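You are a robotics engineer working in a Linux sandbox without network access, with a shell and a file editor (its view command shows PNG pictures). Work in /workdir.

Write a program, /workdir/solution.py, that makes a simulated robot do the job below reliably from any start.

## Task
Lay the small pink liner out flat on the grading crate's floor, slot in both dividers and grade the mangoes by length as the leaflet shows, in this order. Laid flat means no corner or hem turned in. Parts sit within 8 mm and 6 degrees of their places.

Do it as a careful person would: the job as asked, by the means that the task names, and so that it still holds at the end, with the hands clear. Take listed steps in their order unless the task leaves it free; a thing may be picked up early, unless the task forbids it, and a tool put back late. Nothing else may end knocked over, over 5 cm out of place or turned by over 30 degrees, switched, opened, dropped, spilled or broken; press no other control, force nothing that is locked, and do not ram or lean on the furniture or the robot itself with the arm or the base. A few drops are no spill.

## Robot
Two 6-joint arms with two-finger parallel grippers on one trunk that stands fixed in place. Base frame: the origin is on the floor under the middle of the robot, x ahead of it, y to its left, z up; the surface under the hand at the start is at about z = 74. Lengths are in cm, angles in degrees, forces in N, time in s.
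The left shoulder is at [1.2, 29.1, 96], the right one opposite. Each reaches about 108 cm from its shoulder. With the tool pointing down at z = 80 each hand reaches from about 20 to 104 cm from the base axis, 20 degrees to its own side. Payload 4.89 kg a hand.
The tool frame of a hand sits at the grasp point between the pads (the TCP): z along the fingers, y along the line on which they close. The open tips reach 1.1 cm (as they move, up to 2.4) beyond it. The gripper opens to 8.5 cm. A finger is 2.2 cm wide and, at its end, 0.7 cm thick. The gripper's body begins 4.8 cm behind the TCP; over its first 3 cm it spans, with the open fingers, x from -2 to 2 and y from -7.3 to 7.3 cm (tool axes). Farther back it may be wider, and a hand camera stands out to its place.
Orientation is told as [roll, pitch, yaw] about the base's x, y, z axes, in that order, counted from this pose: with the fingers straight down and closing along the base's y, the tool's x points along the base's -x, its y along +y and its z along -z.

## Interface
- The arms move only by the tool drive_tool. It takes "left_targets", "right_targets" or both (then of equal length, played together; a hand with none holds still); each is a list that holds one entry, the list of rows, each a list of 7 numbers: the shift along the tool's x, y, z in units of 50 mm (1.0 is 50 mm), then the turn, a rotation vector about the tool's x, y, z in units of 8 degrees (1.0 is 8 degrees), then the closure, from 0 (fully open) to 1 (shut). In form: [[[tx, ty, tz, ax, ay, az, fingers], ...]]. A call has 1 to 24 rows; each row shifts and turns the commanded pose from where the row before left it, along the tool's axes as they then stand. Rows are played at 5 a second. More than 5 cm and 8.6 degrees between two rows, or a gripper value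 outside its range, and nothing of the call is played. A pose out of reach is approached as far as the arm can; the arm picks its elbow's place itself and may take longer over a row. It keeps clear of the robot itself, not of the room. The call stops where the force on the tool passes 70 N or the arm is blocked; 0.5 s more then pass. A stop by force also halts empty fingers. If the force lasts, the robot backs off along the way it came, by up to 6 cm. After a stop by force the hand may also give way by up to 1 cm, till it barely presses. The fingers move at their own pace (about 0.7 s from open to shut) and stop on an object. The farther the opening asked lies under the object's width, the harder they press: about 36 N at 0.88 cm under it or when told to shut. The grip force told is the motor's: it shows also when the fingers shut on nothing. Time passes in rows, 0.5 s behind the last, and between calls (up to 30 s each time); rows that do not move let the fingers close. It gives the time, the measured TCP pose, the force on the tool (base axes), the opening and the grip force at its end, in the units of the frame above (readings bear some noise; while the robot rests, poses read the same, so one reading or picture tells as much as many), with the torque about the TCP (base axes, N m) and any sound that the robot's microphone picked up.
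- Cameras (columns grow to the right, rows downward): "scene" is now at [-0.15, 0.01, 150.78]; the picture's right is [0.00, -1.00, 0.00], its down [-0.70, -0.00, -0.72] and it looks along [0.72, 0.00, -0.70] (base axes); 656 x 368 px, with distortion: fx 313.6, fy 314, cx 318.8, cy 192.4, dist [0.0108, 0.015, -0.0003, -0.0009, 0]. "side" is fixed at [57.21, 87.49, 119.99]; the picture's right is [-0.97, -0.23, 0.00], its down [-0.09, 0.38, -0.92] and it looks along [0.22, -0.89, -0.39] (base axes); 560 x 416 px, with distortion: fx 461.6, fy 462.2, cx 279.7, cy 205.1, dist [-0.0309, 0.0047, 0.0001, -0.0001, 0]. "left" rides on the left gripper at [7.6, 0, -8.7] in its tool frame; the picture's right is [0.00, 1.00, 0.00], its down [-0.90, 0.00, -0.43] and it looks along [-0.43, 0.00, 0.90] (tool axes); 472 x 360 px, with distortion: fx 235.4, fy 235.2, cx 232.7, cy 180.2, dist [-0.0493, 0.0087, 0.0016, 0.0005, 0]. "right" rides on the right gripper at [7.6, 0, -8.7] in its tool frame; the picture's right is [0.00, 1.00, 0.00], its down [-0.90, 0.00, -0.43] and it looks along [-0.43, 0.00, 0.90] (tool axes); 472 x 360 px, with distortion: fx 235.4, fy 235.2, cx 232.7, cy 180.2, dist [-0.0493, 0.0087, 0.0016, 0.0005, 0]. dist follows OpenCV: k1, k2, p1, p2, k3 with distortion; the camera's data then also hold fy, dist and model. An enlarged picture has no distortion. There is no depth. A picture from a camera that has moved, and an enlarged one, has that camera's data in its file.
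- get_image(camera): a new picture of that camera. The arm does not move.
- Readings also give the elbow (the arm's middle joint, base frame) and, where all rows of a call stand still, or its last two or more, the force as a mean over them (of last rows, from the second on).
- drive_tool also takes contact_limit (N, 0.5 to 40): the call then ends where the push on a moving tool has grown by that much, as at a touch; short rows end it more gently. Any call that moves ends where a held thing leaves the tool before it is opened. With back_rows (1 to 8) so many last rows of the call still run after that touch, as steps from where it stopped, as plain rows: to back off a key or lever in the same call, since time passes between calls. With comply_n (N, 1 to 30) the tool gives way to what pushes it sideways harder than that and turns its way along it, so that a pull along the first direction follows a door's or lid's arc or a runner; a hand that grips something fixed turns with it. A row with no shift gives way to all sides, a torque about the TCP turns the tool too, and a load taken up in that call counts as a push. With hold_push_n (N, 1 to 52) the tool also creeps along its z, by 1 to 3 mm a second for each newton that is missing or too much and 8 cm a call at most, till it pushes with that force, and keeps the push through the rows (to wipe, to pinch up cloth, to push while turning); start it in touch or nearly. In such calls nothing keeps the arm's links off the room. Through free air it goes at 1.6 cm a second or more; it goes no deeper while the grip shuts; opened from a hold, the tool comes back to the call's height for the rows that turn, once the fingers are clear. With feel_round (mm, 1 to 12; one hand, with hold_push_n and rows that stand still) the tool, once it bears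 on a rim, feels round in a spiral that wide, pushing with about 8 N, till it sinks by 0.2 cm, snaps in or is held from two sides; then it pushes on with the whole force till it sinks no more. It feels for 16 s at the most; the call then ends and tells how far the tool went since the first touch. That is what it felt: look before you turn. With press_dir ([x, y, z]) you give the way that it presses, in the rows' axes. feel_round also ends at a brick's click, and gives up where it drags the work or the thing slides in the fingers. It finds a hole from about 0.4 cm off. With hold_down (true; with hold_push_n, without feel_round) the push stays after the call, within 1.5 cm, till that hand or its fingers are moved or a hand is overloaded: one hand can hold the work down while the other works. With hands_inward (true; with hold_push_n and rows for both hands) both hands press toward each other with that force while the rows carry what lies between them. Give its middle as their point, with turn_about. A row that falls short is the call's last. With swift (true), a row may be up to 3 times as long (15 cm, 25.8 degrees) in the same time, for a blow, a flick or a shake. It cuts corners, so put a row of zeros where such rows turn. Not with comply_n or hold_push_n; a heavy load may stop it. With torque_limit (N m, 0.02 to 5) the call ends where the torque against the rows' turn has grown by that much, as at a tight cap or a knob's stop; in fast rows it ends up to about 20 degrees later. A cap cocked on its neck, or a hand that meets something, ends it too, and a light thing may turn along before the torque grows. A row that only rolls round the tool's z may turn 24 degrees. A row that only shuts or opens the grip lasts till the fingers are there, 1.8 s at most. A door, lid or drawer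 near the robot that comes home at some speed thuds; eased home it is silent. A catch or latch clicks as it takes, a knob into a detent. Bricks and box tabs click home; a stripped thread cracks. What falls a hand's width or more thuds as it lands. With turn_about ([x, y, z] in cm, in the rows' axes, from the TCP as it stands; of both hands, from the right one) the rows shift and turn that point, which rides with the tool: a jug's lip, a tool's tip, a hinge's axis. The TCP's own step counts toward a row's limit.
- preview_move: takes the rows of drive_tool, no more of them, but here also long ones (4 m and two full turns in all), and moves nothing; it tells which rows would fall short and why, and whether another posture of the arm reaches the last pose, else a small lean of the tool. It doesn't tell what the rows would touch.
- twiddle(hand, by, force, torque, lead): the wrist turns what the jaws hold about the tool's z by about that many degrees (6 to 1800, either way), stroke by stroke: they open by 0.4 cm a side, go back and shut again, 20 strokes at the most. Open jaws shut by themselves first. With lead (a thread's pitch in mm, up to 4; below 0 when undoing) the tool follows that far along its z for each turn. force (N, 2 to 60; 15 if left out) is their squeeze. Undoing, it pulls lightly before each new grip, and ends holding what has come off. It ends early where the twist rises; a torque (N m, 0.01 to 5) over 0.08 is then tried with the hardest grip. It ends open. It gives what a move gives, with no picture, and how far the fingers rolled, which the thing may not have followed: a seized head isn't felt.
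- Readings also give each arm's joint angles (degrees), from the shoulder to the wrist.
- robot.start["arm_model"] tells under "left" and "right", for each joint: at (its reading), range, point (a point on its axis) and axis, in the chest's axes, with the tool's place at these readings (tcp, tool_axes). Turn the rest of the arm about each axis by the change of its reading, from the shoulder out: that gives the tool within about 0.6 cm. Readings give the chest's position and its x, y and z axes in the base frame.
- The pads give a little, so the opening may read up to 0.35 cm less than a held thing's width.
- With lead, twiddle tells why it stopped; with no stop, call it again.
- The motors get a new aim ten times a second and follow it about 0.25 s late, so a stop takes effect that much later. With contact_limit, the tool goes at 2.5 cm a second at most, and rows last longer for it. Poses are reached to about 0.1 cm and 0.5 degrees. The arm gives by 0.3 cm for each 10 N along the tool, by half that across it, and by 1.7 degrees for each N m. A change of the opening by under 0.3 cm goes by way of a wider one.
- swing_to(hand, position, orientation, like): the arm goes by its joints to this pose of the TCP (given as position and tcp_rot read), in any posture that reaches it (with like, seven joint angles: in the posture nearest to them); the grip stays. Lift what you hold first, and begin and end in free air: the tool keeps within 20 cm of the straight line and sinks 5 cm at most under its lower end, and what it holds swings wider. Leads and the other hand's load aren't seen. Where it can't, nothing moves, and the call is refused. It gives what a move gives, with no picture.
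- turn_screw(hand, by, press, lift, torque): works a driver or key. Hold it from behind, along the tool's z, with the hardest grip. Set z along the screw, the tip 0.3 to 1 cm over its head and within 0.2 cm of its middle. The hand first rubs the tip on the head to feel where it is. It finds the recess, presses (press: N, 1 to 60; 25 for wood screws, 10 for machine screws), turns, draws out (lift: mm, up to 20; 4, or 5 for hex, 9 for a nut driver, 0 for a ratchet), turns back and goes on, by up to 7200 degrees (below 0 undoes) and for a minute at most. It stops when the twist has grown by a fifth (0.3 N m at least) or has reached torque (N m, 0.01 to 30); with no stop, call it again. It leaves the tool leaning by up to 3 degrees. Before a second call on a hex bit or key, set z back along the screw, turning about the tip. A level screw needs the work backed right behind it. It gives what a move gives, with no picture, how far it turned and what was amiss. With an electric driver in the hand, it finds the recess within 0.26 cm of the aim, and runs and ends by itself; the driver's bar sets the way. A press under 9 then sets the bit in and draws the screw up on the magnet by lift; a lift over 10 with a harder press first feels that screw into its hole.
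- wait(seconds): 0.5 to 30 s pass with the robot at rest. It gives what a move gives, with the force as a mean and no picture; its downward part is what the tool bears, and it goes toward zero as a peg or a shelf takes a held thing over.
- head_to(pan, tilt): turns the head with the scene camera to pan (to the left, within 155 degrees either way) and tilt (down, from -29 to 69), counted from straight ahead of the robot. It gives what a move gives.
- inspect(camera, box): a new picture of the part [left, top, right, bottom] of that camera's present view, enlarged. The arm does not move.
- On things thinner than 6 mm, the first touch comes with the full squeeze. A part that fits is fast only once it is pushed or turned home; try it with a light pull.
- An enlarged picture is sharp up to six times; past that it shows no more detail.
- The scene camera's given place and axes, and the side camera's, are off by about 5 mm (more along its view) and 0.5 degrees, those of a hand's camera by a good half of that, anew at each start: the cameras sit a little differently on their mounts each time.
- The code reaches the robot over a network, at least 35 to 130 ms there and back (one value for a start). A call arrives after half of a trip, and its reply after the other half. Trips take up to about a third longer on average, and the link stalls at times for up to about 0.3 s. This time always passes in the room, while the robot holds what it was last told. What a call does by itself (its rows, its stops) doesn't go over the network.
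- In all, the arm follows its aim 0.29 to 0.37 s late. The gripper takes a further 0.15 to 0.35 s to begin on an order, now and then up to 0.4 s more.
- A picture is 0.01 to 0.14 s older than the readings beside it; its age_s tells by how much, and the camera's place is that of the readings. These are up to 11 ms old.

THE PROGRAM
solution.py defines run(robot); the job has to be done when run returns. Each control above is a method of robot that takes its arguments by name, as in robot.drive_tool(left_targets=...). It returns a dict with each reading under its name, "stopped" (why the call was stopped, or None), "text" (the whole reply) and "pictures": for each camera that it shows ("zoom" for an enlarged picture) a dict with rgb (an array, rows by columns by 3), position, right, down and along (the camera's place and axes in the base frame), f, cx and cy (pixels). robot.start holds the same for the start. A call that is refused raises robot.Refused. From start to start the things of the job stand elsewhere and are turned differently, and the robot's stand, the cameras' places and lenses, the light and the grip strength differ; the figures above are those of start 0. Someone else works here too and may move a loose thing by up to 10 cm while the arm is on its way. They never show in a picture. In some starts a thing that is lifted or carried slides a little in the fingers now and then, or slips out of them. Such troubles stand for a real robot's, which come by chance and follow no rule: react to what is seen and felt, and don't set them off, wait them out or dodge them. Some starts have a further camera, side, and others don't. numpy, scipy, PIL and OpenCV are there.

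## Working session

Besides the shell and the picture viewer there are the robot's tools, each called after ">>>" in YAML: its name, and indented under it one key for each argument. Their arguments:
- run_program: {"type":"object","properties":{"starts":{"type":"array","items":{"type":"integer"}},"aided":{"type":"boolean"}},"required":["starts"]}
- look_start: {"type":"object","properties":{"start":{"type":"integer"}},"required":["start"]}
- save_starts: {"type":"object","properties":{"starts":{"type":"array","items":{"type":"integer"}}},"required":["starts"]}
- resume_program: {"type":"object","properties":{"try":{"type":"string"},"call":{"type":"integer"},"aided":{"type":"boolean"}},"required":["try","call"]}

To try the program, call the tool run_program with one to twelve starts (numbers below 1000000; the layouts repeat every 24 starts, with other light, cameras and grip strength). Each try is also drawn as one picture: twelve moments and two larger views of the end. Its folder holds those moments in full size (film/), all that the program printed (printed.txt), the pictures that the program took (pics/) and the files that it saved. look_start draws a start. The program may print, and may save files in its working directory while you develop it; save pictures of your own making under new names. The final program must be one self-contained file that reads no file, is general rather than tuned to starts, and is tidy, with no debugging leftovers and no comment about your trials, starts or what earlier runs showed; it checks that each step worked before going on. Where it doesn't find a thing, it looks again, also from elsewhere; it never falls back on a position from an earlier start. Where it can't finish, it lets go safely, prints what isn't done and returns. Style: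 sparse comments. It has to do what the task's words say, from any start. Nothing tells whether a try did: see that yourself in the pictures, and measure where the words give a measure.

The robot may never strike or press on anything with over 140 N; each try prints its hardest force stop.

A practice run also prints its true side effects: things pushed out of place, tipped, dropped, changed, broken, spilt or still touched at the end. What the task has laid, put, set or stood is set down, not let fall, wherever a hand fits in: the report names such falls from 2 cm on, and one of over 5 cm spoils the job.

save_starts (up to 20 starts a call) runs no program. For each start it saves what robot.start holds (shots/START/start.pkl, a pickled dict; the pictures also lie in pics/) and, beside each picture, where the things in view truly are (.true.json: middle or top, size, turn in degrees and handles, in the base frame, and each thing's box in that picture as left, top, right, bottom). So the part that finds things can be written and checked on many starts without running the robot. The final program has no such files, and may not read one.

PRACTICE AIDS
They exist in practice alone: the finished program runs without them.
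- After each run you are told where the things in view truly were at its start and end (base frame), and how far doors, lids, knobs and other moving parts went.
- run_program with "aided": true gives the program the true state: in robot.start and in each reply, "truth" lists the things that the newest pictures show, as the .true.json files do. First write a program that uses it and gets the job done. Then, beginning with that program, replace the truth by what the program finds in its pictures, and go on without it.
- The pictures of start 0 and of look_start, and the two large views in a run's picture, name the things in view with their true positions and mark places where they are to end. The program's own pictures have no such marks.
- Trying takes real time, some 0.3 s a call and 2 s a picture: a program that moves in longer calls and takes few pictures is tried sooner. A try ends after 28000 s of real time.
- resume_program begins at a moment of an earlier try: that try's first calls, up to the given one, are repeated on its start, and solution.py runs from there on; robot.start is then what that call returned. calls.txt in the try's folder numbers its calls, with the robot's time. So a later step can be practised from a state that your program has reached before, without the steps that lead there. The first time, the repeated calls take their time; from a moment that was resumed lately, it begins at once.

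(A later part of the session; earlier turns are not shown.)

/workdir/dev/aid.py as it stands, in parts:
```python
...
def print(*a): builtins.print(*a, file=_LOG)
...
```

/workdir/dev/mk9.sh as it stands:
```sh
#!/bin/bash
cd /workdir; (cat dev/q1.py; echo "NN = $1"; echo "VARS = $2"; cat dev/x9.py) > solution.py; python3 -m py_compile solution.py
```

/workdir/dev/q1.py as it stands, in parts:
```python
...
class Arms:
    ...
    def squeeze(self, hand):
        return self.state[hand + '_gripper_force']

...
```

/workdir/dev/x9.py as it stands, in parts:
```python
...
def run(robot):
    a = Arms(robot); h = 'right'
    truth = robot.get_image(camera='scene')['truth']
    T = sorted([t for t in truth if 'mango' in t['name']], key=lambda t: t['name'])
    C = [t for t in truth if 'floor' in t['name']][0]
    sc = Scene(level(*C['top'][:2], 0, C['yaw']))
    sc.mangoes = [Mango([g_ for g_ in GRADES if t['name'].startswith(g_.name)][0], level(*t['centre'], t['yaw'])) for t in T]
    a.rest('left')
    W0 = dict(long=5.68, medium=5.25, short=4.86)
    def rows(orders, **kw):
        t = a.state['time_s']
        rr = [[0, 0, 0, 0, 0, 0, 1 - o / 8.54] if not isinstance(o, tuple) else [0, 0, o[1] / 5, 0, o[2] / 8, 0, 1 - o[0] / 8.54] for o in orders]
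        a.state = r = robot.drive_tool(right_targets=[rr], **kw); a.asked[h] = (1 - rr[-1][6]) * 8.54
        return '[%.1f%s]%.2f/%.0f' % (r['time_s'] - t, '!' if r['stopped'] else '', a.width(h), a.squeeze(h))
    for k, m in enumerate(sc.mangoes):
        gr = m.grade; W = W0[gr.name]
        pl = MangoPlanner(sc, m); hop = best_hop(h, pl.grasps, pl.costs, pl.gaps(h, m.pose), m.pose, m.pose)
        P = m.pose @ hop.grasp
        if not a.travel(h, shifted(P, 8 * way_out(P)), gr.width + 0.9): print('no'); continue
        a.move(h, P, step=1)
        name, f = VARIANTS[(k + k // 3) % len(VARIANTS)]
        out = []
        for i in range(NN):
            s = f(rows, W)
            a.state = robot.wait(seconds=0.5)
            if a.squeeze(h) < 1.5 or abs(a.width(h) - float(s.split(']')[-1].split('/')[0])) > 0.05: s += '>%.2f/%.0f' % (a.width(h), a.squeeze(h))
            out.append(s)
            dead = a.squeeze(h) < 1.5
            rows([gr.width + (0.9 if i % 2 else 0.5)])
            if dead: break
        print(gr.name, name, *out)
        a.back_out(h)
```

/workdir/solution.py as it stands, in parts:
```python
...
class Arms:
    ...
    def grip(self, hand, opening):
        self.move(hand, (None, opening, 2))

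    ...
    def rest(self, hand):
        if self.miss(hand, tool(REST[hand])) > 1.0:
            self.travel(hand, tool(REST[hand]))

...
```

```bash
cd /workdir; python3 - <<'EOF'
s = open('dev/x9.py').read()
s = s.replace("""        out = []
        for i in range(NN):""", """        out = []
        if SEARCH:
            o = W + 0.05
            while o > W - 0.7:
                out.append('%.2f' % o + rows([o]))
                f_ = a.squeeze(h); rows([gr.width + 0.5])
                if f_ > SEARCH: break
                o -= 0.1
            W = o; out.append('||')
        for i in range(NN):""").replace("dead = a.squeeze(h) < 1.5", "dead = a.squeeze(h) < 0.7").replace("if a.squeeze(h) < 1.5 or", "if a.squeeze(h) < 0.7 or")
open('dev/x9.py', 'w').write(s)
EOF
sed -i 's/echo "NN = $1";/echo "NN = $1"; echo "SEARCH = ${3:-0}";/' dev/mk9.sh
dev/mk9.sh 12 "[('light', lambda r, o: r([o])), ('touch+.35', lambda r, o: r([o]) + r([o-.35])), ('touch+.45m', lambda r, o: r([o]) + r([(o-.45, 0, 1.5), (o-.45, 0, -1.5)]))]" 2.2
```

```text
(no output)
```

>>> run_program:
  starts: [204]
  aided: true

```text
start 204: the program ran to its end; ended at 354 s after 255 calls; force stops 0; side effects: grade long1 broken; grade long2 broken; grade medium0 broken; grade medium1 broken; grade short0 broken; grade short1 broken; picture: runs/063_start204/film.png
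truly, at the start (base frame, cm): small pink liner middle [80.0, 35.5, 74.1], its own corners [[63.9, 24.5, 74.0], [96.8, 25.7, 74.0], [96.1, 46.5, 74.0], [63.1, 45.4, 74.0]], 100% lying open; grading crate's floor top [79.0, -8.0, 74.8], turned -90.0 degrees; crate divider middle [88.7, 21.0, 79.1], turned -12.0 degrees; crate divider middle [88.0, 17.5, 79.1], turned -12.0 degrees; long netted mango middle [70.7, -33.4, 76.5], turned 6.0 degrees; long netted mango middle [93.3, -44.1, 76.5], turned 177.0 degrees; long netted mango middle [80.7, -53.8, 76.5], turned -19.0 degrees; medium netted mango middle [84.3, -35.1, 76.3], turned -178.0 degrees; medium netted mango middle [68.2, -44.1, 76.3], turned 2.0 degrees; medium netted mango middle [98.0, -53.1, 76.3], turned 12.0 degrees; short netted mango middle [97.0, -33.3, 76.1], turned 1.0 degrees; short netted mango middle [80.4, -43.9, 76.1], turned 174.0 degrees; short netted mango middle [68.1, -57.4, 76.1], turned -180.0 degrees; grading crate middle [79.0, -8.0, 79.5], turned -90.0 degrees
truly, at the end (base frame, cm): small pink liner middle [80.0, 35.5, 74.1], its own corners [[63.9, 24.5, 74.0], [96.8, 25.7, 74.0], [96.1, 46.5, 74.0], [63.1, 45.4, 74.0]], 100% lying open; grading crate's floor top [79.0, -8.0, 74.8], turned -90.0 degrees; crate divider middle [88.7, 21.0, 79.1], turned -12.0 degrees; crate divider middle [88.0, 17.5, 79.1], turned -12.0 degrees; long netted mango middle [70.4, -33.3, 76.5], turned 7.0 degrees; long netted mango middle [93.3, -43.9, 76.5], turned 177.0 degrees; long netted mango middle [80.8, -53.7, 76.5], turned -19.0 degrees; medium netted mango middle [84.4, -34.8, 76.3], turned -180.0 degrees; medium netted mango middle [68.2, -44.1, 76.3], turned 2.0 degrees; medium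 netted mango middle [97.9, -53.1, 76.3], turned 12.0 degrees; short netted mango middle [97.0, -33.3, 76.1], turned 1.0 degrees; short netted mango middle [80.4, -44.0, 76.1], turned 174.0 degrees; short netted mango middle [68.2, -57.4, 76.1], turned -180.0 degrees
long light 5.73[1.1]5.76/1 5.63[2.0!]5.64/0 5.53[1.4]5.45/3 || [1.1]5.54/1 [1.1]5.46/3 [1.3]5.56/2 [1.1]5.43/4 [1.5]5.44/4 [1.3]5.55/2 [1.2]5.60/1>5.60/0
long touch+.35 5.73[1.3]5.73/0 5.63[1.2]5.64/1 5.53[1.2]5.50/5 || [1.5]5.48/4[1.2]5.33/10 [1.2]5.56/2[2.2]4.75/0>5.16/0
long touch+.45m 5.73[1.3]5.78/0 5.63[1.2]5.70/0 5.53[1.1]5.48/3 || [2.1!]5.56/0[2.1!]5.06/0>5.06/0
medium touch+.35 5.30[1.1]5.30/0 5.20[1.2]4.65/14 || [1.6]5.17/0[1.7]4.89/0>4.89/0
medium touch+.45m 5.30[1.3]5.29/0 5.20[1.2]5.21/1 5.10[1.4]5.05/4 || [1.5]5.04/3[1.8]4.86/10 [1.2]5.11/1[1.8]4.85/0>4.68/0
medium light 5.30[1.2]5.27/0 5.20[1.7]5.18/0 5.10[1.2]5.04/4 || [1.2]5.04/4 [1.4]5.02/4 [1.2]5.04/4 [1.2]5.03/4 [1.2]5.05/4 [1.2]5.05/4 [1.4]5.06/4 [2.3!]5.11/0>5.11/0
short touch+.45m 4.91[1.1]4.93/1 4.81[2.2!]4.85/0 4.71[1.0]4.73/0 4.61[2.1!]4.63/0 4.51[1.2]4.52/0 4.41[2.2!]4.44/0 4.31[1.2]4.39/1 4.21[1.2]4.22/2 || [1.5]4.20/5[1.0]3.95/19>4.01/13 [1.2]4.20/3[1.6]3.98/13 [1.2]4.15/3[1.6]3.96/19 [1.6]4.20/2[1.7]3.97/14 [1.3]4.15/3[1.6]4.00/14 [1.2]4.15/3[1.6]4.01/13 [1.2]4.19/3[1.6]4.00/13 [1.2]4.19/3[1.4]3.94/18>4.01/13 [1.3]4.21/3[1.6]4.00/14 [1.2]4.18/3[1.6]3.96/15 [1.4]4.19/2[1.6]3.96/14 [1.2]4.21/3[1.2]3.95/18
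short light 4.91[1.3]4.92/1 4.81[1.9!]4.87/0 4.71[1.8]4.78/1 4.61[2.1!]4.62/0 4.51[1.2]4.55/1 4.41[1.4]4.47/2 4.31[1.5]4.42/4 || [2.1!]4.32/0 [1.2]4.31/0>4.31/0
short touch+.35 4.91[1.3]4.92/0 4.81[2.2!]4.86/0 4.71[1.3]4.76/1 4.61[2.4!]4.83/0 4.51[1.5]4.44/4 || [1.0]4.44/4[1.3]4.38/10 [1.3]4.59/2[1.9]4.41/7 [1.2]4.50/2[1.9]4.41/7 [1.4]4.48/4[1.2]4.34/9 [1.2]4.53/2[1.8]4.38/7 [2.2!]4.54/0[1.3]4.00/27>4.37/0
```

```bash
cd /workdir; dev/mk9.sh 14 "[('r.32', lambda r, W: r([W+.32, W, W-.32, W-.64])), ('r.1m', lambda r, W: r([(W+.36-.1*i, 0, 1.2*(-1)**i) for i in range(10)] + [(W-.64, 0, 0.0)])), ('r.4', lambda r, W: r([W+.16, W-.24, W-.64]))]" 0; sed -i 's/< 0.7/< 1.5/g' solution.py
```

```text
(no output)
```

>>> run_program:
  starts: [204]
  aided: true

```text
start 204: the program ran to its end; ended at 367 s after 209 calls; force stops 0; side effects: grade long0 broken; grade long1 broken; grade medium0 broken; grade medium1 broken; grade medium2 broken; grade short0 broken; picture: runs/064_start204/film.png
truly, at the start (base frame, cm): small pink liner middle [80.0, 35.5, 74.1], its own corners [[63.9, 24.5, 74.0], [96.8, 25.7, 74.0], [96.1, 46.5, 74.0], [63.1, 45.4, 74.0]], 100% lying open; grading crate's floor top [79.0, -8.0, 74.8], turned -90.0 degrees; crate divider middle [88.7, 21.0, 79.1], turned -12.0 degrees; crate divider middle [88.0, 17.5, 79.1], turned -12.0 degrees; long netted mango middle [70.7, -33.4, 76.5], turned 6.0 degrees; long netted mango middle [93.3, -44.1, 76.5], turned 177.0 degrees; long netted mango middle [80.7, -53.8, 76.5], turned -19.0 degrees; medium netted mango middle [84.3, -35.1, 76.3], turned -178.0 degrees; medium netted mango middle [68.2, -44.1, 76.3], turned 2.0 degrees; medium netted mango middle [98.0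, -53.1, 76.3], turned 12.0 degrees; short netted mango middle [97.0, -33.3, 76.1], turned 1.0 degrees; short netted mango middle [80.4, -43.9, 76.1], turned 174.0 degrees; short netted mango middle [68.1, -57.4, 76.1], turned -180.0 degrees; grading crate middle [79.0, -8.0, 79.5], turned -90.0 degrees
truly, at the end (base frame, cm): small pink liner middle [80.0, 35.5, 74.1], its own corners [[63.9, 24.5, 74.0], [96.8, 25.7, 74.0], [96.1, 46.5, 74.0], [63.1, 45.4, 74.0]], 100% lying open; grading crate's floor top [79.0, -8.0, 74.8], turned -90.0 degrees; crate divider middle [88.7, 21.0, 79.1], turned -12.0 degrees; crate divider middle [88.0, 17.5, 79.1], turned -12.0 degrees; long netted mango middle [70.8, -33.1, 76.4], turned 7.0 degrees; long netted mango middle [93.2, -43.9, 76.5], turned 177.0 degrees; long netted mango middle [80.5, -53.9, 76.5], turned -20.0 degrees; medium netted mango middle [84.4, -35.0, 76.3], turned -176.0 degrees; medium netted mango middle [68.2, -44.1, 76.3], turned 2.0 degrees; medium netted mango middle [97.9, -52.9, 76.3], turned 13.0 degrees; short netted mango middle [97.0, -33.0, 76.1], turned 2.0 degrees; short netted mango middle [80.4, -43.7, 76.1], turned 172.0 degrees; short netted mango middle [68.5, -57.5, 76.1], turned -179.0 degrees
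long r.32 [3.2!]5.12/3 [1.4]5.13/4 [1.8]5.08/4 [2.9!]5.07/2>5.13/1
long r.1m [3.6]5.18/10 [2.9]5.20/10 [4.2]5.12/8 [3.8]5.22/6>5.36/1
long r.4 [2.4]5.03/8 [1.8]5.15/4 [1.6]5.15/4 [2.0]5.12/6 [2.2]5.09/5 [1.8]5.19/5 [1.6]5.16/4 [1.8]5.13/4 [1.6]5.15/4 [2.0]5.08/6 [1.6]5.05/6 [2.0]5.10/6 [1.6]5.10/6 [1.6]5.08/7
medium r.1m [3.8]4.83/10 [4.1]4.81/10 [3.7]4.81/9 [2.9]4.85/7 [3.2]4.80/10 [3.0]4.80/10 [3.2]4.82/9 [3.0]4.79/9 [3.9]4.80/8 [2.9]4.76/10 [3.2]4.81/10 [3.6]4.83/8 [3.5!]4.57/3>4.63/1
medium r.4 [2.4!]4.73/6>4.19/19 [1.4]4.60/0>4.60/0
medium r.32 [2.9!]4.64/0>4.64/0
short r.4 [2.8]4.47/10 [2.5!]4.28/2 [1.6]4.22/1 [2.8!]4.24/1>4.24/1
short r.32 [2.5]4.52/11 [2.9!]5.60/0>4.18/2 [1.9]4.22/1>4.22/1
short r.1m [3.6]4.47/14 [3.8]4.49/14 [3.8]4.54/14 [3.0]4.51/14 [3.5]4.49/14 [3.0]4.51/13 [3.5]4.55/14 [3.9]4.53/14 [3.5]4.51/12 [3.5]4.54/14 [3.9]4.50/13 [3.9]4.50/13 [2.9]4.51/13 [2.9]4.51/14
```

```bash
cd /workdir; dev/mk9.sh 14 "[('m%.2f' % s, lambda r, W, s=s, n=n: r([(W-.64+s*(n-1-i), 0, 1.2*(-1)**i) for i in range(n)])) for s, n in ((0.1, 12), (0.065, 16), (0.15, 8))]" 0; sed -i 's/< 0.7/< 1.5/g' solution.py
```

```text
(no output)
```

>>> run_program:
  starts: [204]
  aided: true

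```text
start 204: the program ran to its end; ended at 645 s after 337 calls; force stops 0; side effects: grade long1 broken; grade long2 broken; grade short0 broken; picture: runs/065_start204/film.png
truly, at the start (base frame, cm): small pink liner middle [80.0, 35.5, 74.1], its own corners [[63.9, 24.5, 74.0], [96.8, 25.7, 74.0], [96.1, 46.5, 74.0], [63.1, 45.4, 74.0]], 100% lying open; grading crate's floor top [79.0, -8.0, 74.8], turned -90.0 degrees; crate divider middle [88.7, 21.0, 79.1], turned -12.0 degrees; crate divider middle [88.0, 17.5, 79.1], turned -12.0 degrees; long netted mango middle [70.7, -33.4, 76.5], turned 6.0 degrees; long netted mango middle [93.3, -44.1, 76.5], turned 177.0 degrees; long netted mango middle [80.7, -53.8, 76.5], turned -19.0 degrees; medium netted mango middle [84.3, -35.1, 76.3], turned -178.0 degrees; medium netted mango middle [68.2, -44.1, 76.3], turned 2.0 degrees; medium netted mango middle [98.0, -53.1, 76.3], turned 12.0 degrees; short netted mango middle [97.0, -33.3, 76.1], turned 1.0 degrees; short netted mango middle [80.4, -43.9, 76.1], turned 174.0 degrees; short netted mango middle [68.1, -57.4, 76.1], turned -180.0 degrees; grading crate middle [79.0, -8.0, 79.5], turned -90.0 degrees
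truly, at the end (base frame, cm): small pink liner middle [80.0, 35.5, 74.1], its own corners [[63.9, 24.5, 74.0], [96.8, 25.7, 74.0], [96.1, 46.5, 74.0], [63.1, 45.4, 74.0]], 100% lying open; grading crate's floor top [79.0, -8.0, 74.8], turned -90.0 degrees; crate divider middle [88.7, 21.0, 79.1], turned -12.0 degrees; crate divider middle [88.0, 17.5, 79.1], turned -12.0 degrees; long netted mango middle [70.6, -33.3, 76.5], turned 3.0 degrees; long netted mango middle [93.2, -44.2, 76.5], turned 177.0 degrees; long netted mango middle [80.8, -53.6, 76.5], turned -19.0 degrees; medium netted mango middle [84.9, -35.2, 76.3], turned -178.0 degrees; medium netted mango middle [67.8, -44.1, 76.3], turned 2.0 degrees; medium netted mango middle [97.8, -53.0, 76.3], turned 12.0 degrees; short netted mango middle [97.0, -33.3, 76.1], turned -2.0 degrees; short netted mango middle [80.6, -43.9, 76.1], turned 173.0 degrees; short netted mango middle [68.5, -57.1, 76.1], turned 178.0 degrees
long m0.10 [3.6]5.27/14 [3.7]5.29/14 [3.1]5.30/17 [3.6]5.33/13 [3.1]5.34/13 [3.1]5.27/15 [3.1]5.28/13 [3.6]5.31/12 [3.0]5.31/13 [3.1]5.34/13 [3.1]5.34/13 [3.0]5.30/14 [3.0]5.32/13 [3.0]5.26/17
long m0.07 [3.8]5.28/12 [3.8]5.13/5 [3.9]4.69/22>5.11/0
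long m0.15 [2.9]5.21/10 [2.9]5.19/10 [2.2]4.62/21>5.09/0
medium m0.07 [3.8]4.82/12 [3.8]4.83/12 [3.8]4.85/10 [3.8]4.83/10 [4.4]4.88/9 [4.4]4.85/12 [4.5]4.90/9 [3.9]4.83/13 [3.8]4.84/11 [4.4]4.83/9 [3.9]4.82/10 [4.5]4.80/11 [4.5]4.81/10 [4.5]4.86/9
medium m0.15 [2.8]4.86/12 [2.2]4.89/10 [2.8]4.83/12 [2.2]4.83/12 [2.8]4.85/9 [2.8]4.87/9 [3.0]4.80/11 [2.3]4.85/10 [2.3]4.85/10 [2.3]4.82/10 [2.9]4.86/9 [2.3]4.82/10 [2.9]4.79/11 [2.3]4.78/11
medium m0.10 [3.0]4.82/14 [3.0]4.87/13 [3.0]4.88/12 [3.8]4.84/13 [3.0]4.83/13 [3.0]4.87/12 [3.6]4.82/12 [3.7]4.83/12 [3.7]4.86/12 [3.0]4.84/11 [3.0]4.82/11 [3.0]4.85/13 [3.0]4.85/13 [3.6]4.83/11
short m0.15 [2.2]4.48/14 [2.9]4.48/12 [2.9]4.50/12 [2.2]4.43/11 [2.9]4.46/12 [2.8]4.45/11 [2.3]4.50/11 [2.3]4.48/12 [3.5]4.47/11 [2.3]4.43/9 [2.5]3.87/21>4.69/0
short m0.10 [3.6]4.52/12 [3.6]4.46/12 [3.6]4.51/11 [3.0]4.47/12 [3.0]4.43/12 [3.0]4.48/12 [3.6]4.48/12 [3.0]4.46/11 [3.0]4.47/12 [3.0]4.50/12 [3.0]4.48/12 [3.0]4.50/12 [3.0]4.48/12 [3.0]4.49/12
short m0.07 [4.6]4.51/13 [4.4]4.47/14 [3.8]4.51/13 [4.4]4.53/12 [3.8]4.53/13 [4.5]4.52/12 [4.4]4.48/14 [4.6]4.52/12 [4.4]4.52/12 [4.4]4.48/14 [3.8]4.52/13 [4.4]4.52/11 [4.4]4.53/12 [3.8]4.51/12
```

```bash
cd /workdir; dev/mk9.sh 12 "[('m.1 d%.2f' % d, lambda r, W, d=d, n=n: r([(W-d+0.1*(n-1-i), 0, 1.2*(-1)**i) for i in range(n)])) for d, n in ((0.95, 14), (0.75, 12), (0.85, 14))]" 0; sed -i 's/< 0.7/< 1.5/g' solution.py
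```

```text
(no output)
```

>>> run_program:
  starts: [204]
  aided: true

```text
start 204: the program ran to its end; ended at 702 s after 358 calls; force stops 0; side effects: grade long0 broken; grade medium2 broken; grade short1 broken; picture: runs/066_start204/film.png
truly, at the start (base frame, cm): small pink liner middle [80.0, 35.5, 74.1], its own corners [[63.9, 24.5, 74.0], [96.8, 25.7, 74.0], [96.1, 46.5, 74.0], [63.1, 45.4, 74.0]], 100% lying open; grading crate's floor top [79.0, -8.0, 74.8], turned -90.0 degrees; crate divider middle [88.7, 21.0, 79.1], turned -12.0 degrees; crate divider middle [88.0, 17.5, 79.1], turned -12.0 degrees; long netted mango middle [70.7, -33.4, 76.5], turned 6.0 degrees; long netted mango middle [93.3, -44.1, 76.5], turned 177.0 degrees; long netted mango middle [80.7, -53.8, 76.5], turned -19.0 degrees; medium netted mango middle [84.3, -35.1, 76.3], turned -178.0 degrees; medium netted mango middle [68.2, -44.1, 76.3], turned 2.0 degrees; medium netted mango middle [98.0, -53.1, 76.3], turned 12.0 degrees; short netted mango middle [97.0, -33.3, 76.1], turned 1.0 degrees; short netted mango middle [80.4, -43.9, 76.1], turned 174.0 degrees; short netted mango middle [68.1, -57.4, 76.1], turned -180.0 degrees; grading crate middle [79.0, -8.0, 79.5], turned -90.0 degrees
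truly, at the end (base frame, cm): small pink liner middle [80.0, 35.5, 74.1], its own corners [[63.9, 24.5, 74.0], [96.8, 25.7, 74.0], [96.1, 46.5, 74.0], [63.1, 45.4, 74.0]], 100% lying open; grading crate's floor top [79.0, -8.0, 74.8], turned -90.0 degrees; crate divider middle [88.7, 21.0, 79.1], turned -12.0 degrees; crate divider middle [88.0, 17.5, 79.1], turned -12.0 degrees; long netted mango middle [70.6, -33.2, 76.5], turned 4.0 degrees; long netted mango middle [93.5, -44.0, 76.5], turned 178.0 degrees; long netted mango middle [80.4, -53.9, 76.5], turned -18.0 degrees; medium netted mango middle [84.4, -35.0, 76.3], turned -176.0 degrees; medium netted mango middle [68.5, -44.0, 76.3], turned 2.0 degrees; medium netted mango middle [97.7, -53.1, 76.3], turned 12.0 degrees; short netted mango middle [97.0, -33.3, 76.1], turned 2.0 degrees; short netted mango middle [80.7, -44.0, 76.1], turned 174.0 degrees; short netted mango middle [68.4, -57.2, 76.1], turned -179.0 degrees
long m.1 d0.95 [4.0]4.98/15 [3.5]5.05/16 [4.0]5.03/15 [3.5]5.06/17 [4.0]5.04/17 [3.5]5.04/17 [3.4]5.05/17 [4.1]5.03/16 [3.5]5.05/17 [4.1]5.06/16 [4.1]5.04/16 [4.0]5.02/18
long m.1 d0.75 [3.6]5.14/12 [3.7]5.15/11 [3.0]5.12/12 [3.0]5.12/11 [3.6]5.11/9 [3.0]5.14/10 [3.6]5.12/9 [3.1]5.14/10 [3.0]5.16/9 [3.1]5.13/10 [3.6]5.12/9 [3.6]5.09/8
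long m.1 d0.85 [4.1]5.04/13 [3.4]5.04/12 [3.4]5.05/13 [3.4]5.03/12 [3.4]5.03/11 [3.4]5.03/12 [4.0]5.03/10 [3.4]5.00/12>5.07/11 [4.0]5.04/11 [4.1]5.05/12 [3.5]5.02/11 [3.5]4.97/12
medium m.1 d0.75 [3.6]4.74/10 [3.7]4.74/9 [3.1]4.70/11 [3.1]4.69/10 [3.7]4.71/10 [3.7]4.70/8 [3.1]4.71/9 [3.7]4.74/9 [3.1]4.70/10 [3.0]4.71/9 [3.0]4.71/9 [3.0]4.72/9
medium m.1 d0.85 [4.1]4.70/12 [4.0]4.63/13 [4.1]4.64/12 [3.4]4.64/13 [4.0]4.64/12 [3.4]4.64/13 [4.0]4.65/11 [3.4]4.62/13 [4.0]4.65/13 [3.4]4.63/12 [3.4]4.64/14 [3.4]4.66/12
medium m.1 d0.95 [4.0]4.61/16 [3.4]4.61/17 [4.0]4.51/10 [4.0]4.54/11 [4.0]4.54/12 [4.2]4.51/10 [3.4]4.51/12 [4.0]4.53/11 [3.4]4.49/12 [3.5]4.54/12 [4.0]4.53/11 [3.5]4.50/13
short m.1 d0.85 [3.4]4.33/16 [3.4]4.28/16 [3.4]4.28/14 [3.4]4.29/13 [4.0]4.35/14 [4.0]4.30/12 [3.4]4.27/12 [3.4]4.32/12 [3.4]4.27/13 [3.4]4.26/14 [4.0]4.30/12 [3.4]4.27/13
short m.1 d0.95 [4.1]4.24/15 [3.4]4.21/16 [3.4]4.24/14 [3.4]4.23/16 [3.4]4.23/17 [3.4]4.21/16 [4.0]4.24/14 [3.4]4.19/16 [3.5]4.20/16 [4.2]4.24/16 [3.4]4.19/16 [3.4]4.24/14
short m.1 d0.75 [3.6]4.44/16 [3.1]4.43/15 [3.0]4.45/16 [3.6]4.46/15 [3.0]4.43/14 [3.0]4.44/16 [3.0]4.39/15 [3.0]4.39/16 [3.0]4.46/16>4.36/16 [3.0]4.44/16 [3.7]4.46/13 [3.6]4.44/13
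```

```bash
cd /workdir; python3 - <<'EOF'
import re,glob,numpy as np
for d in sorted(glob.glob('runs/046_*')+glob.glob('runs/04[345]_*')):
    try: t=open(d+'/log.txt').read()
    except: continue
    g=np.array([[float(x) for x in m] for m in re.findall(r"grip_softly \(True, 'w ([\d.]+) of ([\d.]+)', ([\d.]+)",t)])
    if len(g): print(d[5:], len(g), 'resid %.2f (%.2f..%.2f) F %.1f (%.1f..%.1f) k %.0f' % (np.median(g[:,0]-g[:,1]), (g[:,0]-g[:,1]).min(), (g[:,0]-g[:,1]).max(), np.median(g[:,2]), g[:,2].min(), g[:,2].max(), np.median(g[:,2]/(g[:,0]-g[:,1]))))
EOF
python3 - <<'EOF'
s = open('/workdir/dev/x9.py').read()
s = s.replace("    a.rest('left')\n", "    a.rest('left')\n    a.grip(h, 0); f0 = a.squeeze(h); a.grip('left', 0); print('SHUT', f0, a.squeeze('left')); a.grip('left', 8.5)\n")
open('/workdir/dev/x9.py', 'w').write(s)
EOF
dev/mk9.sh 3 "[('m.1 d%.2f' % d, lambda r, W, d=d, n=n: r([(W-d+0.1*(n-1-i), 0, 1.2*(-1)**i) for i in range(n)])) for d, n in ((0.64, 12), (0.73, 12), (0.82, 14))]" 0; sed -i 's/< 0.7/< 1.5/g' solution.py
```

```text
046_start200 11 resid 0.33 (0.21..0.44) F 10.9 (5.0..13.2) k 30
046_start201 12 resid 0.32 (0.22..0.39) F 12.4 (6.7..14.2) k 37
046_start202 12 resid 0.37 (0.24..0.46) F 9.6 (5.5..11.6) k 26
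046_start203 14 resid 0.34 (0.21..0.43) F 11.8 (6.7..14.2) k 32
046_start205 11 resid 0.39 (0.20..0.51) F 7.8 (5.2..9.7) k 20
046_start206 18 resid 0.34 (0.18..0.43) F 10.9 (5.1..13.9) k 31
046_start207 10 resid 0.33 (0.22..0.43) F 11.0 (5.9..13.0) k 32
046_start208 15 resid 0.32 (-0.10..0.39) F 10.9 (5.0..14.0) k 34
046_start209 18 resid 0.33 (0.13..0.46) F 10.4 (5.8..12.9) k 31
046_start210 15 resid 0.31 (-0.15..0.35) F 11.3 (6.2..13.9) k 37
046_start211 11 resid 0.24 (0.20..0.28) F 12.5 (7.0..15.6) k 55
```

>>> run_program:
  starts: [211,142,136,124,140,205]
  aided: true

```text
start 211: the program ran to its end; ended at 234 s after 114 calls; force stops 0; side effects: none; picture: runs/067_start211/film.png
truly, at the start (base frame, cm): small pink liner middle [80.0, 30.5, 74.1], its own corners [[63.9, 19.5, 74.0], [96.9, 20.6, 74.0], [96.1, 41.5, 74.0], [63.2, 40.4, 74.0]], 100% lying open; grading crate's floor top [79.0, -13.0, 74.8], turned -90.0 degrees; crate divider middle [74.5, 17.0, 79.1], turned -3.0 degrees; crate divider middle [74.3, 13.4, 79.1], turned -3.0 degrees; long netted mango middle [69.7, -40.2, 76.5], turned 2.0 degrees; long netted mango middle [94.5, -49.4, 76.5], turned 176.0 degrees; long netted mango middle [80.1, -59.7, 76.5], turned 2.0 degrees; medium netted mango middle [84.4, -38.9, 76.3], turned -174.0 degrees; medium netted mango middle [69.1, -48.4, 76.3], turned -6.0 degrees; medium netted mango middle [97.1, -58.9, 76.3], turned 22.0 degrees; short netted mango middle [102.4, -39.4, 76.1], turned -5.0 degrees; short netted mango middle [81.1, -50.6, 76.1], turned 173.0 degrees; short netted mango middle [67.3, -59.5, 76.1], turned 178.0 degrees; divider holder middle [74.4, 15.2, 75.1], turned -3.0 degrees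; grading crate middle [79.0, -13.0, 79.5], turned -90.0 degrees
truly, at the end (base frame, cm): small pink liner middle [80.0, 30.5, 74.1], its own corners [[63.9, 19.5, 74.0], [96.9, 20.6, 74.0], [96.1, 41.5, 74.0], [63.2, 40.4, 74.0]], 100% lying open; grading crate's floor top [79.0, -13.0, 74.8], turned -90.0 degrees; crate divider middle [74.5, 17.0, 79.1], turned -3.0 degrees; crate divider middle [74.3, 13.4, 79.1], turned -3.0 degrees; long netted mango middle [69.8, -40.2, 76.5], turned 2.0 degrees; long netted mango middle [94.5, -49.3, 76.5], turned 176.0 degrees; long netted mango middle [80.0, -59.9, 76.5], turned 2.0 degrees; medium netted mango middle [84.6, -38.9, 76.3], turned -174.0 degrees; medium netted mango middle [69.2, -48.3, 76.3], turned -7.0 degrees; medium netted mango middle [97.1, -59.0, 76.3], turned 22.0 degrees; short netted mango middle [102.5, -39.5, 76.1], turned -5.0 degrees; short netted mango middle [81.1, -50.7, 76.1], turned 174.0 degrees; short netted mango middle [67.4, -59.5, 76.1], turned 178.0 degrees
SHUT 35.2 34.8
long m.1 d0.64 [3.8]5.26/13 [3.1]5.22/13 [3.1]5.25/14
long m.1 d0.73 [3.2]5.17/16 [3.1]5.20/13 [3.1]5.12/14
long m.1 d0.82 [4.1]5.09/11 [4.5]5.09/10 [4.1]5.06/11
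medium m.1 d0.73 [3.8]4.80/14 [3.1]4.79/14 [3.7]4.77/16
medium m.1 d0.82 [4.2]4.69/11 [3.5]4.64/13 [4.1]4.64/12
medium m.1 d0.64 [3.2]4.83/13 [4.0]4.84/13 [3.7]4.85/13
short m.1 d0.82 [3.5]4.33/17 [4.1]4.35/14 [3.5]4.34/14
short m.1 d0.64 [3.7]4.49/10 [4.0]4.44/12 [3.7]4.43/10
short m.1 d0.73 [3.8]4.32/13 [3.1]4.35/13 [3.1]4.38/14

start 142: the program ran to its end; ended at 243 s after 117 calls; force stops 0; side effects: none; picture: runs/067_start142/film.png
truly, at the start (base frame, cm): small pink liner middle [80.0, 35.5, 74.1], its own corners [[63.9, 24.5, 74.0], [96.8, 25.7, 74.0], [96.1, 46.5, 74.0], [63.1, 45.4, 74.0]], 100% lying open; grading crate's floor top [79.0, -8.0, 74.8], turned -90.0 degrees; crate divider middle [79.4, 20.0, 79.1], turned -7.0 degrees; crate divider middle [78.9, 16.4, 79.1], turned -7.0 degrees; long netted mango middle [69.3, -33.8, 76.5], turned -4.0 degrees; long netted mango middle [93.8, -44.2, 76.5], turned 178.0 degrees; long netted mango middle [80.7, -53.6, 76.5], turned -5.0 degrees; medium netted mango middle [82.8, -33.5, 76.3], turned 177.0 degrees; medium netted mango middle [68.1, -43.3, 76.3], turned 1.0 degrees; medium netted mango middle [98.8, -53.7, 76.3], turned -23.0 degrees; short netted mango middle [98.2, -35.2, 76.1], turned 13.0 degrees; short netted mango middle [81.1, -44.2, 76.1], turned -177.0 degrees; short netted mango middle [67.9, -56.4, 76.1], turned -174.0 degrees; grading crate middle [79.0, -8.0, 79.5], turned -90.0 degrees; divider holder middle [79.1, 18.2, 75.1], turned -7.0 degrees
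truly, at the end (base frame, cm): small pink liner middle [80.0, 35.5, 74.1], its own corners [[63.9, 24.5, 74.0], [96.8, 25.7, 74.0], [96.1, 46.5, 74.0], [63.1, 45.4, 74.0]], 100% lying open; grading crate's floor top [79.0, -8.0, 74.8], turned -90.0 degrees; crate divider middle [79.4, 20.0, 79.1], turned -7.0 degrees; crate divider middle [78.9, 16.4, 79.1], turned -7.0 degrees; long netted mango middle [69.1, -33.9, 76.5], turned -4.0 degrees; long netted mango middle [93.8, -44.4, 76.5], turned 178.0 degrees; long netted mango middle [80.6, -53.4, 76.5], turned -4.0 degrees; medium netted mango middle [83.1, -33.5, 76.3], turned 177.0 degrees; medium netted mango middle [68.0, -43.3, 76.3], turned 2.0 degrees; medium netted mango middle [98.6, -53.5, 76.3], turned -22.0 degrees; short netted mango middle [98.2, -35.1, 76.1], turned 13.0 degrees; short netted mango middle [81.0, -44.2, 76.1], turned -177.0 degrees; short netted mango middle [68.1, -56.6, 76.1], turned -173.0 degrees
SHUT 31.2 28.1
long m.1 d0.64 [3.7]5.27/14 [3.8]5.32/13 [3.8]5.32/13
long m.1 d0.73 [3.1]5.18/14 [3.7]5.15/10 [3.8]5.18/10
long m.1 d0.82 [4.2]5.11/14 [4.2]5.05/15 [4.1]5.09/13
medium m.1 d0.73 [3.7]4.75/13 [3.7]4.76/12 [3.1]4.76/12
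medium m.1 d0.82 [3.6]4.75/16 [3.5]4.73/17 [3.5]4.71/16
medium m.1 d0.64 [3.8]4.80/9 [3.1]4.80/9 [3.2]4.86/10
short m.1 d0.82 [3.5]4.32/14 [3.6]4.36/11 [4.2]4.31/14
short m.1 d0.64 [3.7]4.54/16 [3.1]4.51/16 [3.1]4.52/15
short m.1 d0.73 [3.7]4.39/13 [3.8]4.42/13 [3.1]4.41/12

start 136: the program ran to its end; ended at 235 s after 117 calls; force stops 0; side effects: none; picture: runs/067_start136/film.png
truly, at the start (base frame, cm): small pink liner middle [80.0, 40.5, 74.1], its own corners [[63.9, 29.5, 74.0], [96.9, 30.6, 74.0], [96.1, 51.5, 74.0], [63.2, 50.4, 74.0]], 100% lying open; grading crate's floor top [80.1, -4.1, 74.8], turned -179.0 degrees; crate divider middle [76.3, 18.8, 79.1], turned 9.0 degrees; crate divider middle [76.8, 15.3, 79.1], turned 9.0 degrees; long netted mango middle [69.2, -27.8, 76.5], turned 24.0 degrees; long netted mango middle [96.2, -39.6, 76.5], turned 176.0 degrees; long netted mango middle [80.3, -47.8, 76.5], turned -3.0 degrees; medium netted mango middle [83.6, -28.6, 76.3], turned 173.0 degrees; medium netted mango middle [67.9, -38.3, 76.3], turned -3.0 degrees; medium netted mango middle [98.0, -51.4, 76.3], turned 8.0 degrees; short netted mango middle [102.2, -28.0, 76.1], turned -33.0 degrees; short netted mango middle [80.1, -38.0, 76.1], turned 178.0 degrees; short netted mango middle [65.1, -49.0, 76.1], turned 175.0 degrees; grading crate middle [80.1, -4.1, 79.5], turned -179.0 degrees; divider holder middle [76.6, 17.1, 75.1], turned 9.0 degrees
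truly, at the end (base frame, cm): small pink liner middle [80.0, 40.5, 74.1], its own corners [[63.9, 29.5, 74.0], [96.9, 30.6, 74.0], [96.1, 51.5, 74.0], [63.2, 50.4, 74.0]], 100% lying open; grading crate's floor top [80.1, -4.1, 74.8], turned -179.0 degrees; crate divider middle [76.3, 18.8, 79.1], turned 9.0 degrees; crate divider middle [76.8, 15.3, 79.1], turned 9.0 degrees; long netted mango middle [69.0, -28.0, 76.5], turned 24.0 degrees; long netted mango middle [96.3, -39.6, 76.5], turned 176.0 degrees; long netted mango middle [80.3, -47.8, 76.5], turned -4.0 degrees; medium netted mango middle [83.8, -28.9, 76.3], turned 173.0 degrees; medium netted mango middle [68.1, -38.3, 76.3], turned -3.0 degrees; medium netted mango middle [97.7, -51.5, 76.3], turned 8.0 degrees; short netted mango middle [102.3, -28.0, 76.1], turned -32.0 degrees; short netted mango middle [80.3, -37.9, 76.1], turned 178.0 degrees; short netted mango middle [65.2, -48.8, 76.1], turned 174.0 degrees
SHUT 31.9 33.9
long m.1 d0.64 [3.1]5.28/13 [3.1]5.30/13 [3.1]5.29/13
long m.1 d0.73 [3.1]5.23/12 [3.1]5.15/11 [3.1]5.20/11
long m.1 d0.82 [3.5]5.10/13 [3.5]5.11/13 [3.6]5.07/12
medium m.1 d0.73 [3.1]4.85/14 [3.2]4.81/16 [3.1]4.78/14
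medium m.1 d0.82 [3.5]4.69/12 [3.5]4.63/13 [4.2]4.64/8
medium m.1 d0.64 [3.8]4.88/12 [3.1]4.85/14 [3.1]4.85/14
short m.1 d0.82 [4.2]4.32/14 [3.5]4.31/13 [3.5]4.32/14
short m.1 d0.64 [3.7]4.42/12 [3.1]4.46/11 [3.7]4.51/10
short m.1 d0.73 [3.1]4.44/16 [3.1]4.40/13 [3.1]4.45/13

start 124: the program ran to its end; ended at 229 s after 115 calls; force stops 0; side effects: none; picture: runs/067_start124/film.png
truly, at the start (base frame, cm): small pink liner middle [85.0, 40.5, 74.1], its own corners [[68.9, 29.5, 74.0], [101.9, 30.6, 74.0], [101.1, 51.5, 74.0], [68.2, 50.4, 74.0]], 100% lying open; grading crate's floor top [84.0, -3.0, 74.8], turned -90.0 degrees; crate divider middle [80.6, 25.9, 79.1], turned -3.0 degrees; crate divider middle [80.5, 22.3, 79.1], turned -3.0 degrees; long netted mango middle [73.3, -30.3, 76.5], turned 3.0 degrees; long netted mango middle [98.8, -39.2, 76.5], turned 178.0 degrees; long netted mango middle [85.5, -50.9, 76.5], turned -17.0 degrees; medium netted mango middle [89.5, -30.9, 76.3], turned 179.0 degrees; medium netted mango middle [73.2, -38.8, 76.3], turned -4.0 degrees; medium netted mango middle [102.5, -50.8, 76.3], turned 25.0 degrees; short netted mango middle [102.9, -29.6, 76.1], turned -15.0 degrees; short netted mango middle [86.2, -41.6, 76.1], turned -180.0 degrees; short netted mango middle [72.1, -46.9, 76.1], turned -180.0 degrees; grading crate middle [84.0, -3.0, 79.5], turned -90.0 degrees; divider holder middle [80.5, 24.1, 75.1], turned -3.0 degrees
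truly, at the end (base frame, cm): small pink liner middle [85.0, 40.5, 74.1], its own corners [[68.9, 29.5, 74.0], [101.9, 30.6, 74.0], [101.1, 51.5, 74.0], [68.2, 50.4, 74.0]], 100% lying open; grading crate's floor top [84.0, -3.0, 74.8], turned -90.0 degrees; crate divider middle [80.6, 25.9, 79.1], turned -3.0 degrees; crate divider middle [80.5, 22.3, 79.1], turned -3.0 degrees; long netted mango middle [73.1, -30.4, 76.5], turned 3.0 degrees; long netted mango middle [98.8, -39.1, 76.5], turned 178.0 degrees; long netted mango middle [85.4, -50.9, 76.5], turned -17.0 degrees; medium netted mango middle [89.7, -30.9, 76.3], turned 179.0 degrees; medium netted mango middle [73.2, -38.8, 76.3], turned -4.0 degrees; medium netted mango middle [102.6, -50.8, 76.3], turned 25.0 degrees; short netted mango middle [102.9, -29.7, 76.1], turned -15.0 degrees; short netted mango middle [86.2, -41.5, 76.1], turned 180.0 degrees; short netted mango middle [72.1, -47.0, 76.1], turned -178.0 degrees
SHUT 17.7 17.8
long m.1 d0.64 [3.0]5.38/11 [3.1]5.38/12 [3.1]5.40/12
long m.1 d0.73 [3.1]5.30/11 [3.1]5.31/11 [3.1]5.31/11
long m.1 d0.82 [3.5]5.27/13 [3.5]5.26/13 [3.5]5.28/12
medium m.1 d0.73 [3.1]4.87/11 [3.1]4.87/12 [3.1]4.88/11
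medium m.1 d0.82 [3.5]4.83/12 [3.5]4.81/11 [3.5]4.84/12
medium m.1 d0.64 [3.0]4.91/9 [3.7]4.93/9 [3.6]4.94/10
short m.1 d0.82 [3.5]4.62/12 [3.5]4.63/12 [4.1]4.62/13
short m.1 d0.64 [3.0]4.58/12 [3.1]4.62/11 [3.6]4.62/9
short m.1 d0.73 [3.1]4.62/11 [3.1]4.58/11 [3.1]4.59/12

start 140: the program ran to its end; ended at 230 s after 115 calls; force stops 0; side effects: none; picture: runs/067_start140/film.png
truly, at the start (base frame, cm): small pink liner middle [80.0, 40.5, 74.1], its own corners [[63.9, 29.5, 74.0], [96.8, 30.7, 74.0], [96.1, 51.5, 74.0], [63.1, 50.4, 74.0]], 100% lying open; grading crate's floor top [79.0, -3.0, 74.8], turned -90.0 degrees; crate divider middle [79.9, 25.5, 79.1], turned 4.0 degrees; crate divider middle [80.1, 21.9, 79.1], turned 4.0 degrees; long netted mango middle [70.2, -30.6, 76.5], turned 2.0 degrees; long netted mango middle [94.2, -39.1, 76.5], turned -176.0 degrees; long netted mango middle [80.5, -49.2, 76.5], turned -5.0 degrees; medium netted mango middle [84.3, -30.1, 76.3], turned -178.0 degrees; medium netted mango middle [67.8, -39.0, 76.3], turned -5.0 degrees; medium netted mango middle [95.9, -47.5, 76.3], turned 6.0 degrees; short netted mango middle [98.0, -30.5, 76.1], turned -12.0 degrees; short netted mango middle [81.4, -38.7, 76.1], turned 178.0 degrees; short netted mango middle [66.9, -51.9, 76.1], turned -165.0 degrees; grading crate middle [79.0, -3.0, 79.5], turned -90.0 degrees; divider holder middle [80.0, 23.7, 75.1], turned 4.0 degrees
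truly, at the end (base frame, cm): small pink liner middle [80.0, 40.5, 74.1], its own corners [[63.9, 29.5, 74.0], [96.8, 30.7, 74.0], [96.1, 51.5, 74.0], [63.1, 50.4, 74.0]], 100% lying open; grading crate's floor top [79.0, -3.0, 74.8], turned -90.0 degrees; crate divider middle [79.9, 25.5, 79.1], turned 4.0 degrees; crate divider middle [80.1, 21.9, 79.1], turned 4.0 degrees; long netted mango middle [70.0, -30.6, 76.5], turned 2.0 degrees; long netted mango middle [94.3, -39.1, 76.5], turned -175.0 degrees; long netted mango middle [80.5, -49.1, 76.5], turned -5.0 degrees; medium netted mango middle [84.4, -30.1, 76.3], turned -178.0 degrees; medium netted mango middle [67.7, -39.1, 76.3], turned -5.0 degrees; medium netted mango middle [95.9, -47.4, 76.3], turned 7.0 degrees; short netted mango middle [97.9, -30.7, 76.1], turned -13.0 degrees; short netted mango middle [81.4, -38.7, 76.1], turned 177.0 degrees; short netted mango middle [67.0, -51.9, 76.1], turned -165.0 degrees
SHUT 22.8 22.9
long m.1 d0.64 [3.2]5.38/9 [3.1]5.37/9 [3.1]5.34/9
long m.1 d0.73 [3.1]5.31/12 [3.3]5.31/12 [3.2]5.27/11
long m.1 d0.82 [3.5]5.28/13 [3.5]5.29/15 [3.5]5.32/13
medium m.1 d0.73 [3.2]4.98/12 [3.2]4.94/13 [3.2]4.97/11
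medium m.1 d0.82 [3.6]4.89/12 [3.5]4.87/11 [3.5]4.88/12
medium m.1 d0.64 [3.2]4.90/9 [3.2]4.93/8 [3.1]4.94/8
short m.1 d0.82 [3.6]4.50/14 [3.6]4.52/12 [3.6]4.48/12
short m.1 d0.64 [3.1]4.62/11 [3.1]4.60/11 [3.1]4.64/10
short m.1 d0.73 [3.1]4.57/12 [3.2]4.63/12 [3.1]4.52/12

start 205: the program ran to its end; ended at 223 s after 113 calls; force stops 0; side effects: none; picture: runs/067_start205/film.png
truly, at the start (base frame, cm): small pink liner middle [80.0, 30.5, 74.1], its own corners [[63.9, 19.5, 74.0], [96.9, 20.7, 74.0], [96.1, 41.5, 74.0], [63.1, 40.4, 74.0]], 100% lying open; grading crate's floor top [80.1, -18.0, 74.8], turned -5.0 degrees; crate divider middle [86.7, 12.2, 79.1], turned -11.0 degrees; crate divider middle [86.0, 8.7, 79.1], turned -11.0 degrees; long netted mango middle [69.2, -39.8, 76.5], turned 3.0 degrees; long netted mango middle [95.0, -48.9, 76.5], turned -177.0 degrees; long netted mango middle [80.0, -58.9, 76.5], turned 3.0 degrees; medium netted mango middle [83.6, -39.7, 76.3], turned 180.0 degrees; medium netted mango middle [67.0, -47.7, 76.3], turned 3.0 degrees; medium netted mango middle [94.5, -59.4, 76.3], turned 25.0 degrees; short netted mango middle [102.2, -40.1, 76.1], turned -7.0 degrees; short netted mango middle [82.2, -48.0, 76.1], turned -164.0 degrees; short netted mango middle [66.4, -57.1, 76.1], turned 170.0 degrees
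truly, at the end (base frame, cm): small pink liner middle [80.0, 30.5, 74.1], its own corners [[63.9, 19.5, 74.0], [96.9, 20.7, 74.0], [96.1, 41.5, 74.0], [63.1, 40.4, 74.0]], 100% lying open; grading crate's floor top [80.1, -18.0, 74.8], turned -5.0 degrees; crate divider middle [86.7, 12.2, 79.1], turned -11.0 degrees; crate divider middle [86.0, 8.7, 79.1], turned -11.0 degrees; long netted mango middle [69.3, -39.8, 76.5], turned 3.0 degrees; long netted mango middle [95.1, -49.0, 76.5], turned -176.0 degrees; long netted mango middle [79.9, -58.9, 76.5], turned 2.0 degrees; medium netted mango middle [83.7, -39.7, 76.3], turned -180.0 degrees; medium netted mango middle [66.9, -47.8, 76.3], turned 3.0 degrees; medium netted mango middle [94.6, -59.5, 76.3], turned 25.0 degrees; short netted mango middle [102.2, -40.2, 76.1], turned -7.0 degrees; short netted mango middle [82.2, -47.9, 76.1], turned -164.0 degrees; short netted mango middle [66.5, -57.1, 76.1], turned 170.0 degrees; grading crate middle [80.1, -18.0, 79.5], turned -5.0 degrees
SHUT 15.8 17.2
long m.1 d0.64 [3.1]5.41/6 [3.1]5.41/6 [3.1]5.42/7
long m.1 d0.73 [3.1]5.34/10 [3.1]5.34/9 [3.1]5.33/9
long m.1 d0.82 [3.4]5.32/10 [3.5]5.32/11 [3.4]5.30/11
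medium m.1 d0.73 [3.1]5.01/9 [3.0]5.01/10 [3.1]4.98/8
medium m.1 d0.82 [3.5]4.94/11 [3.5]4.92/11 [3.5]4.95/12
medium m.1 d0.64 [3.0]4.93/7 [3.1]4.94/8 [3.0]4.92/8
short m.1 d0.82 [3.5]4.55/10 [3.4]4.56/11 [3.5]4.57/10
short m.1 d0.64 [3.1]4.65/9 [3.1]4.65/9 [3.1]4.70/8
short m.1 d0.73 [3.0]4.62/10 [3.1]4.63/10 [3.0]4.63/10
```

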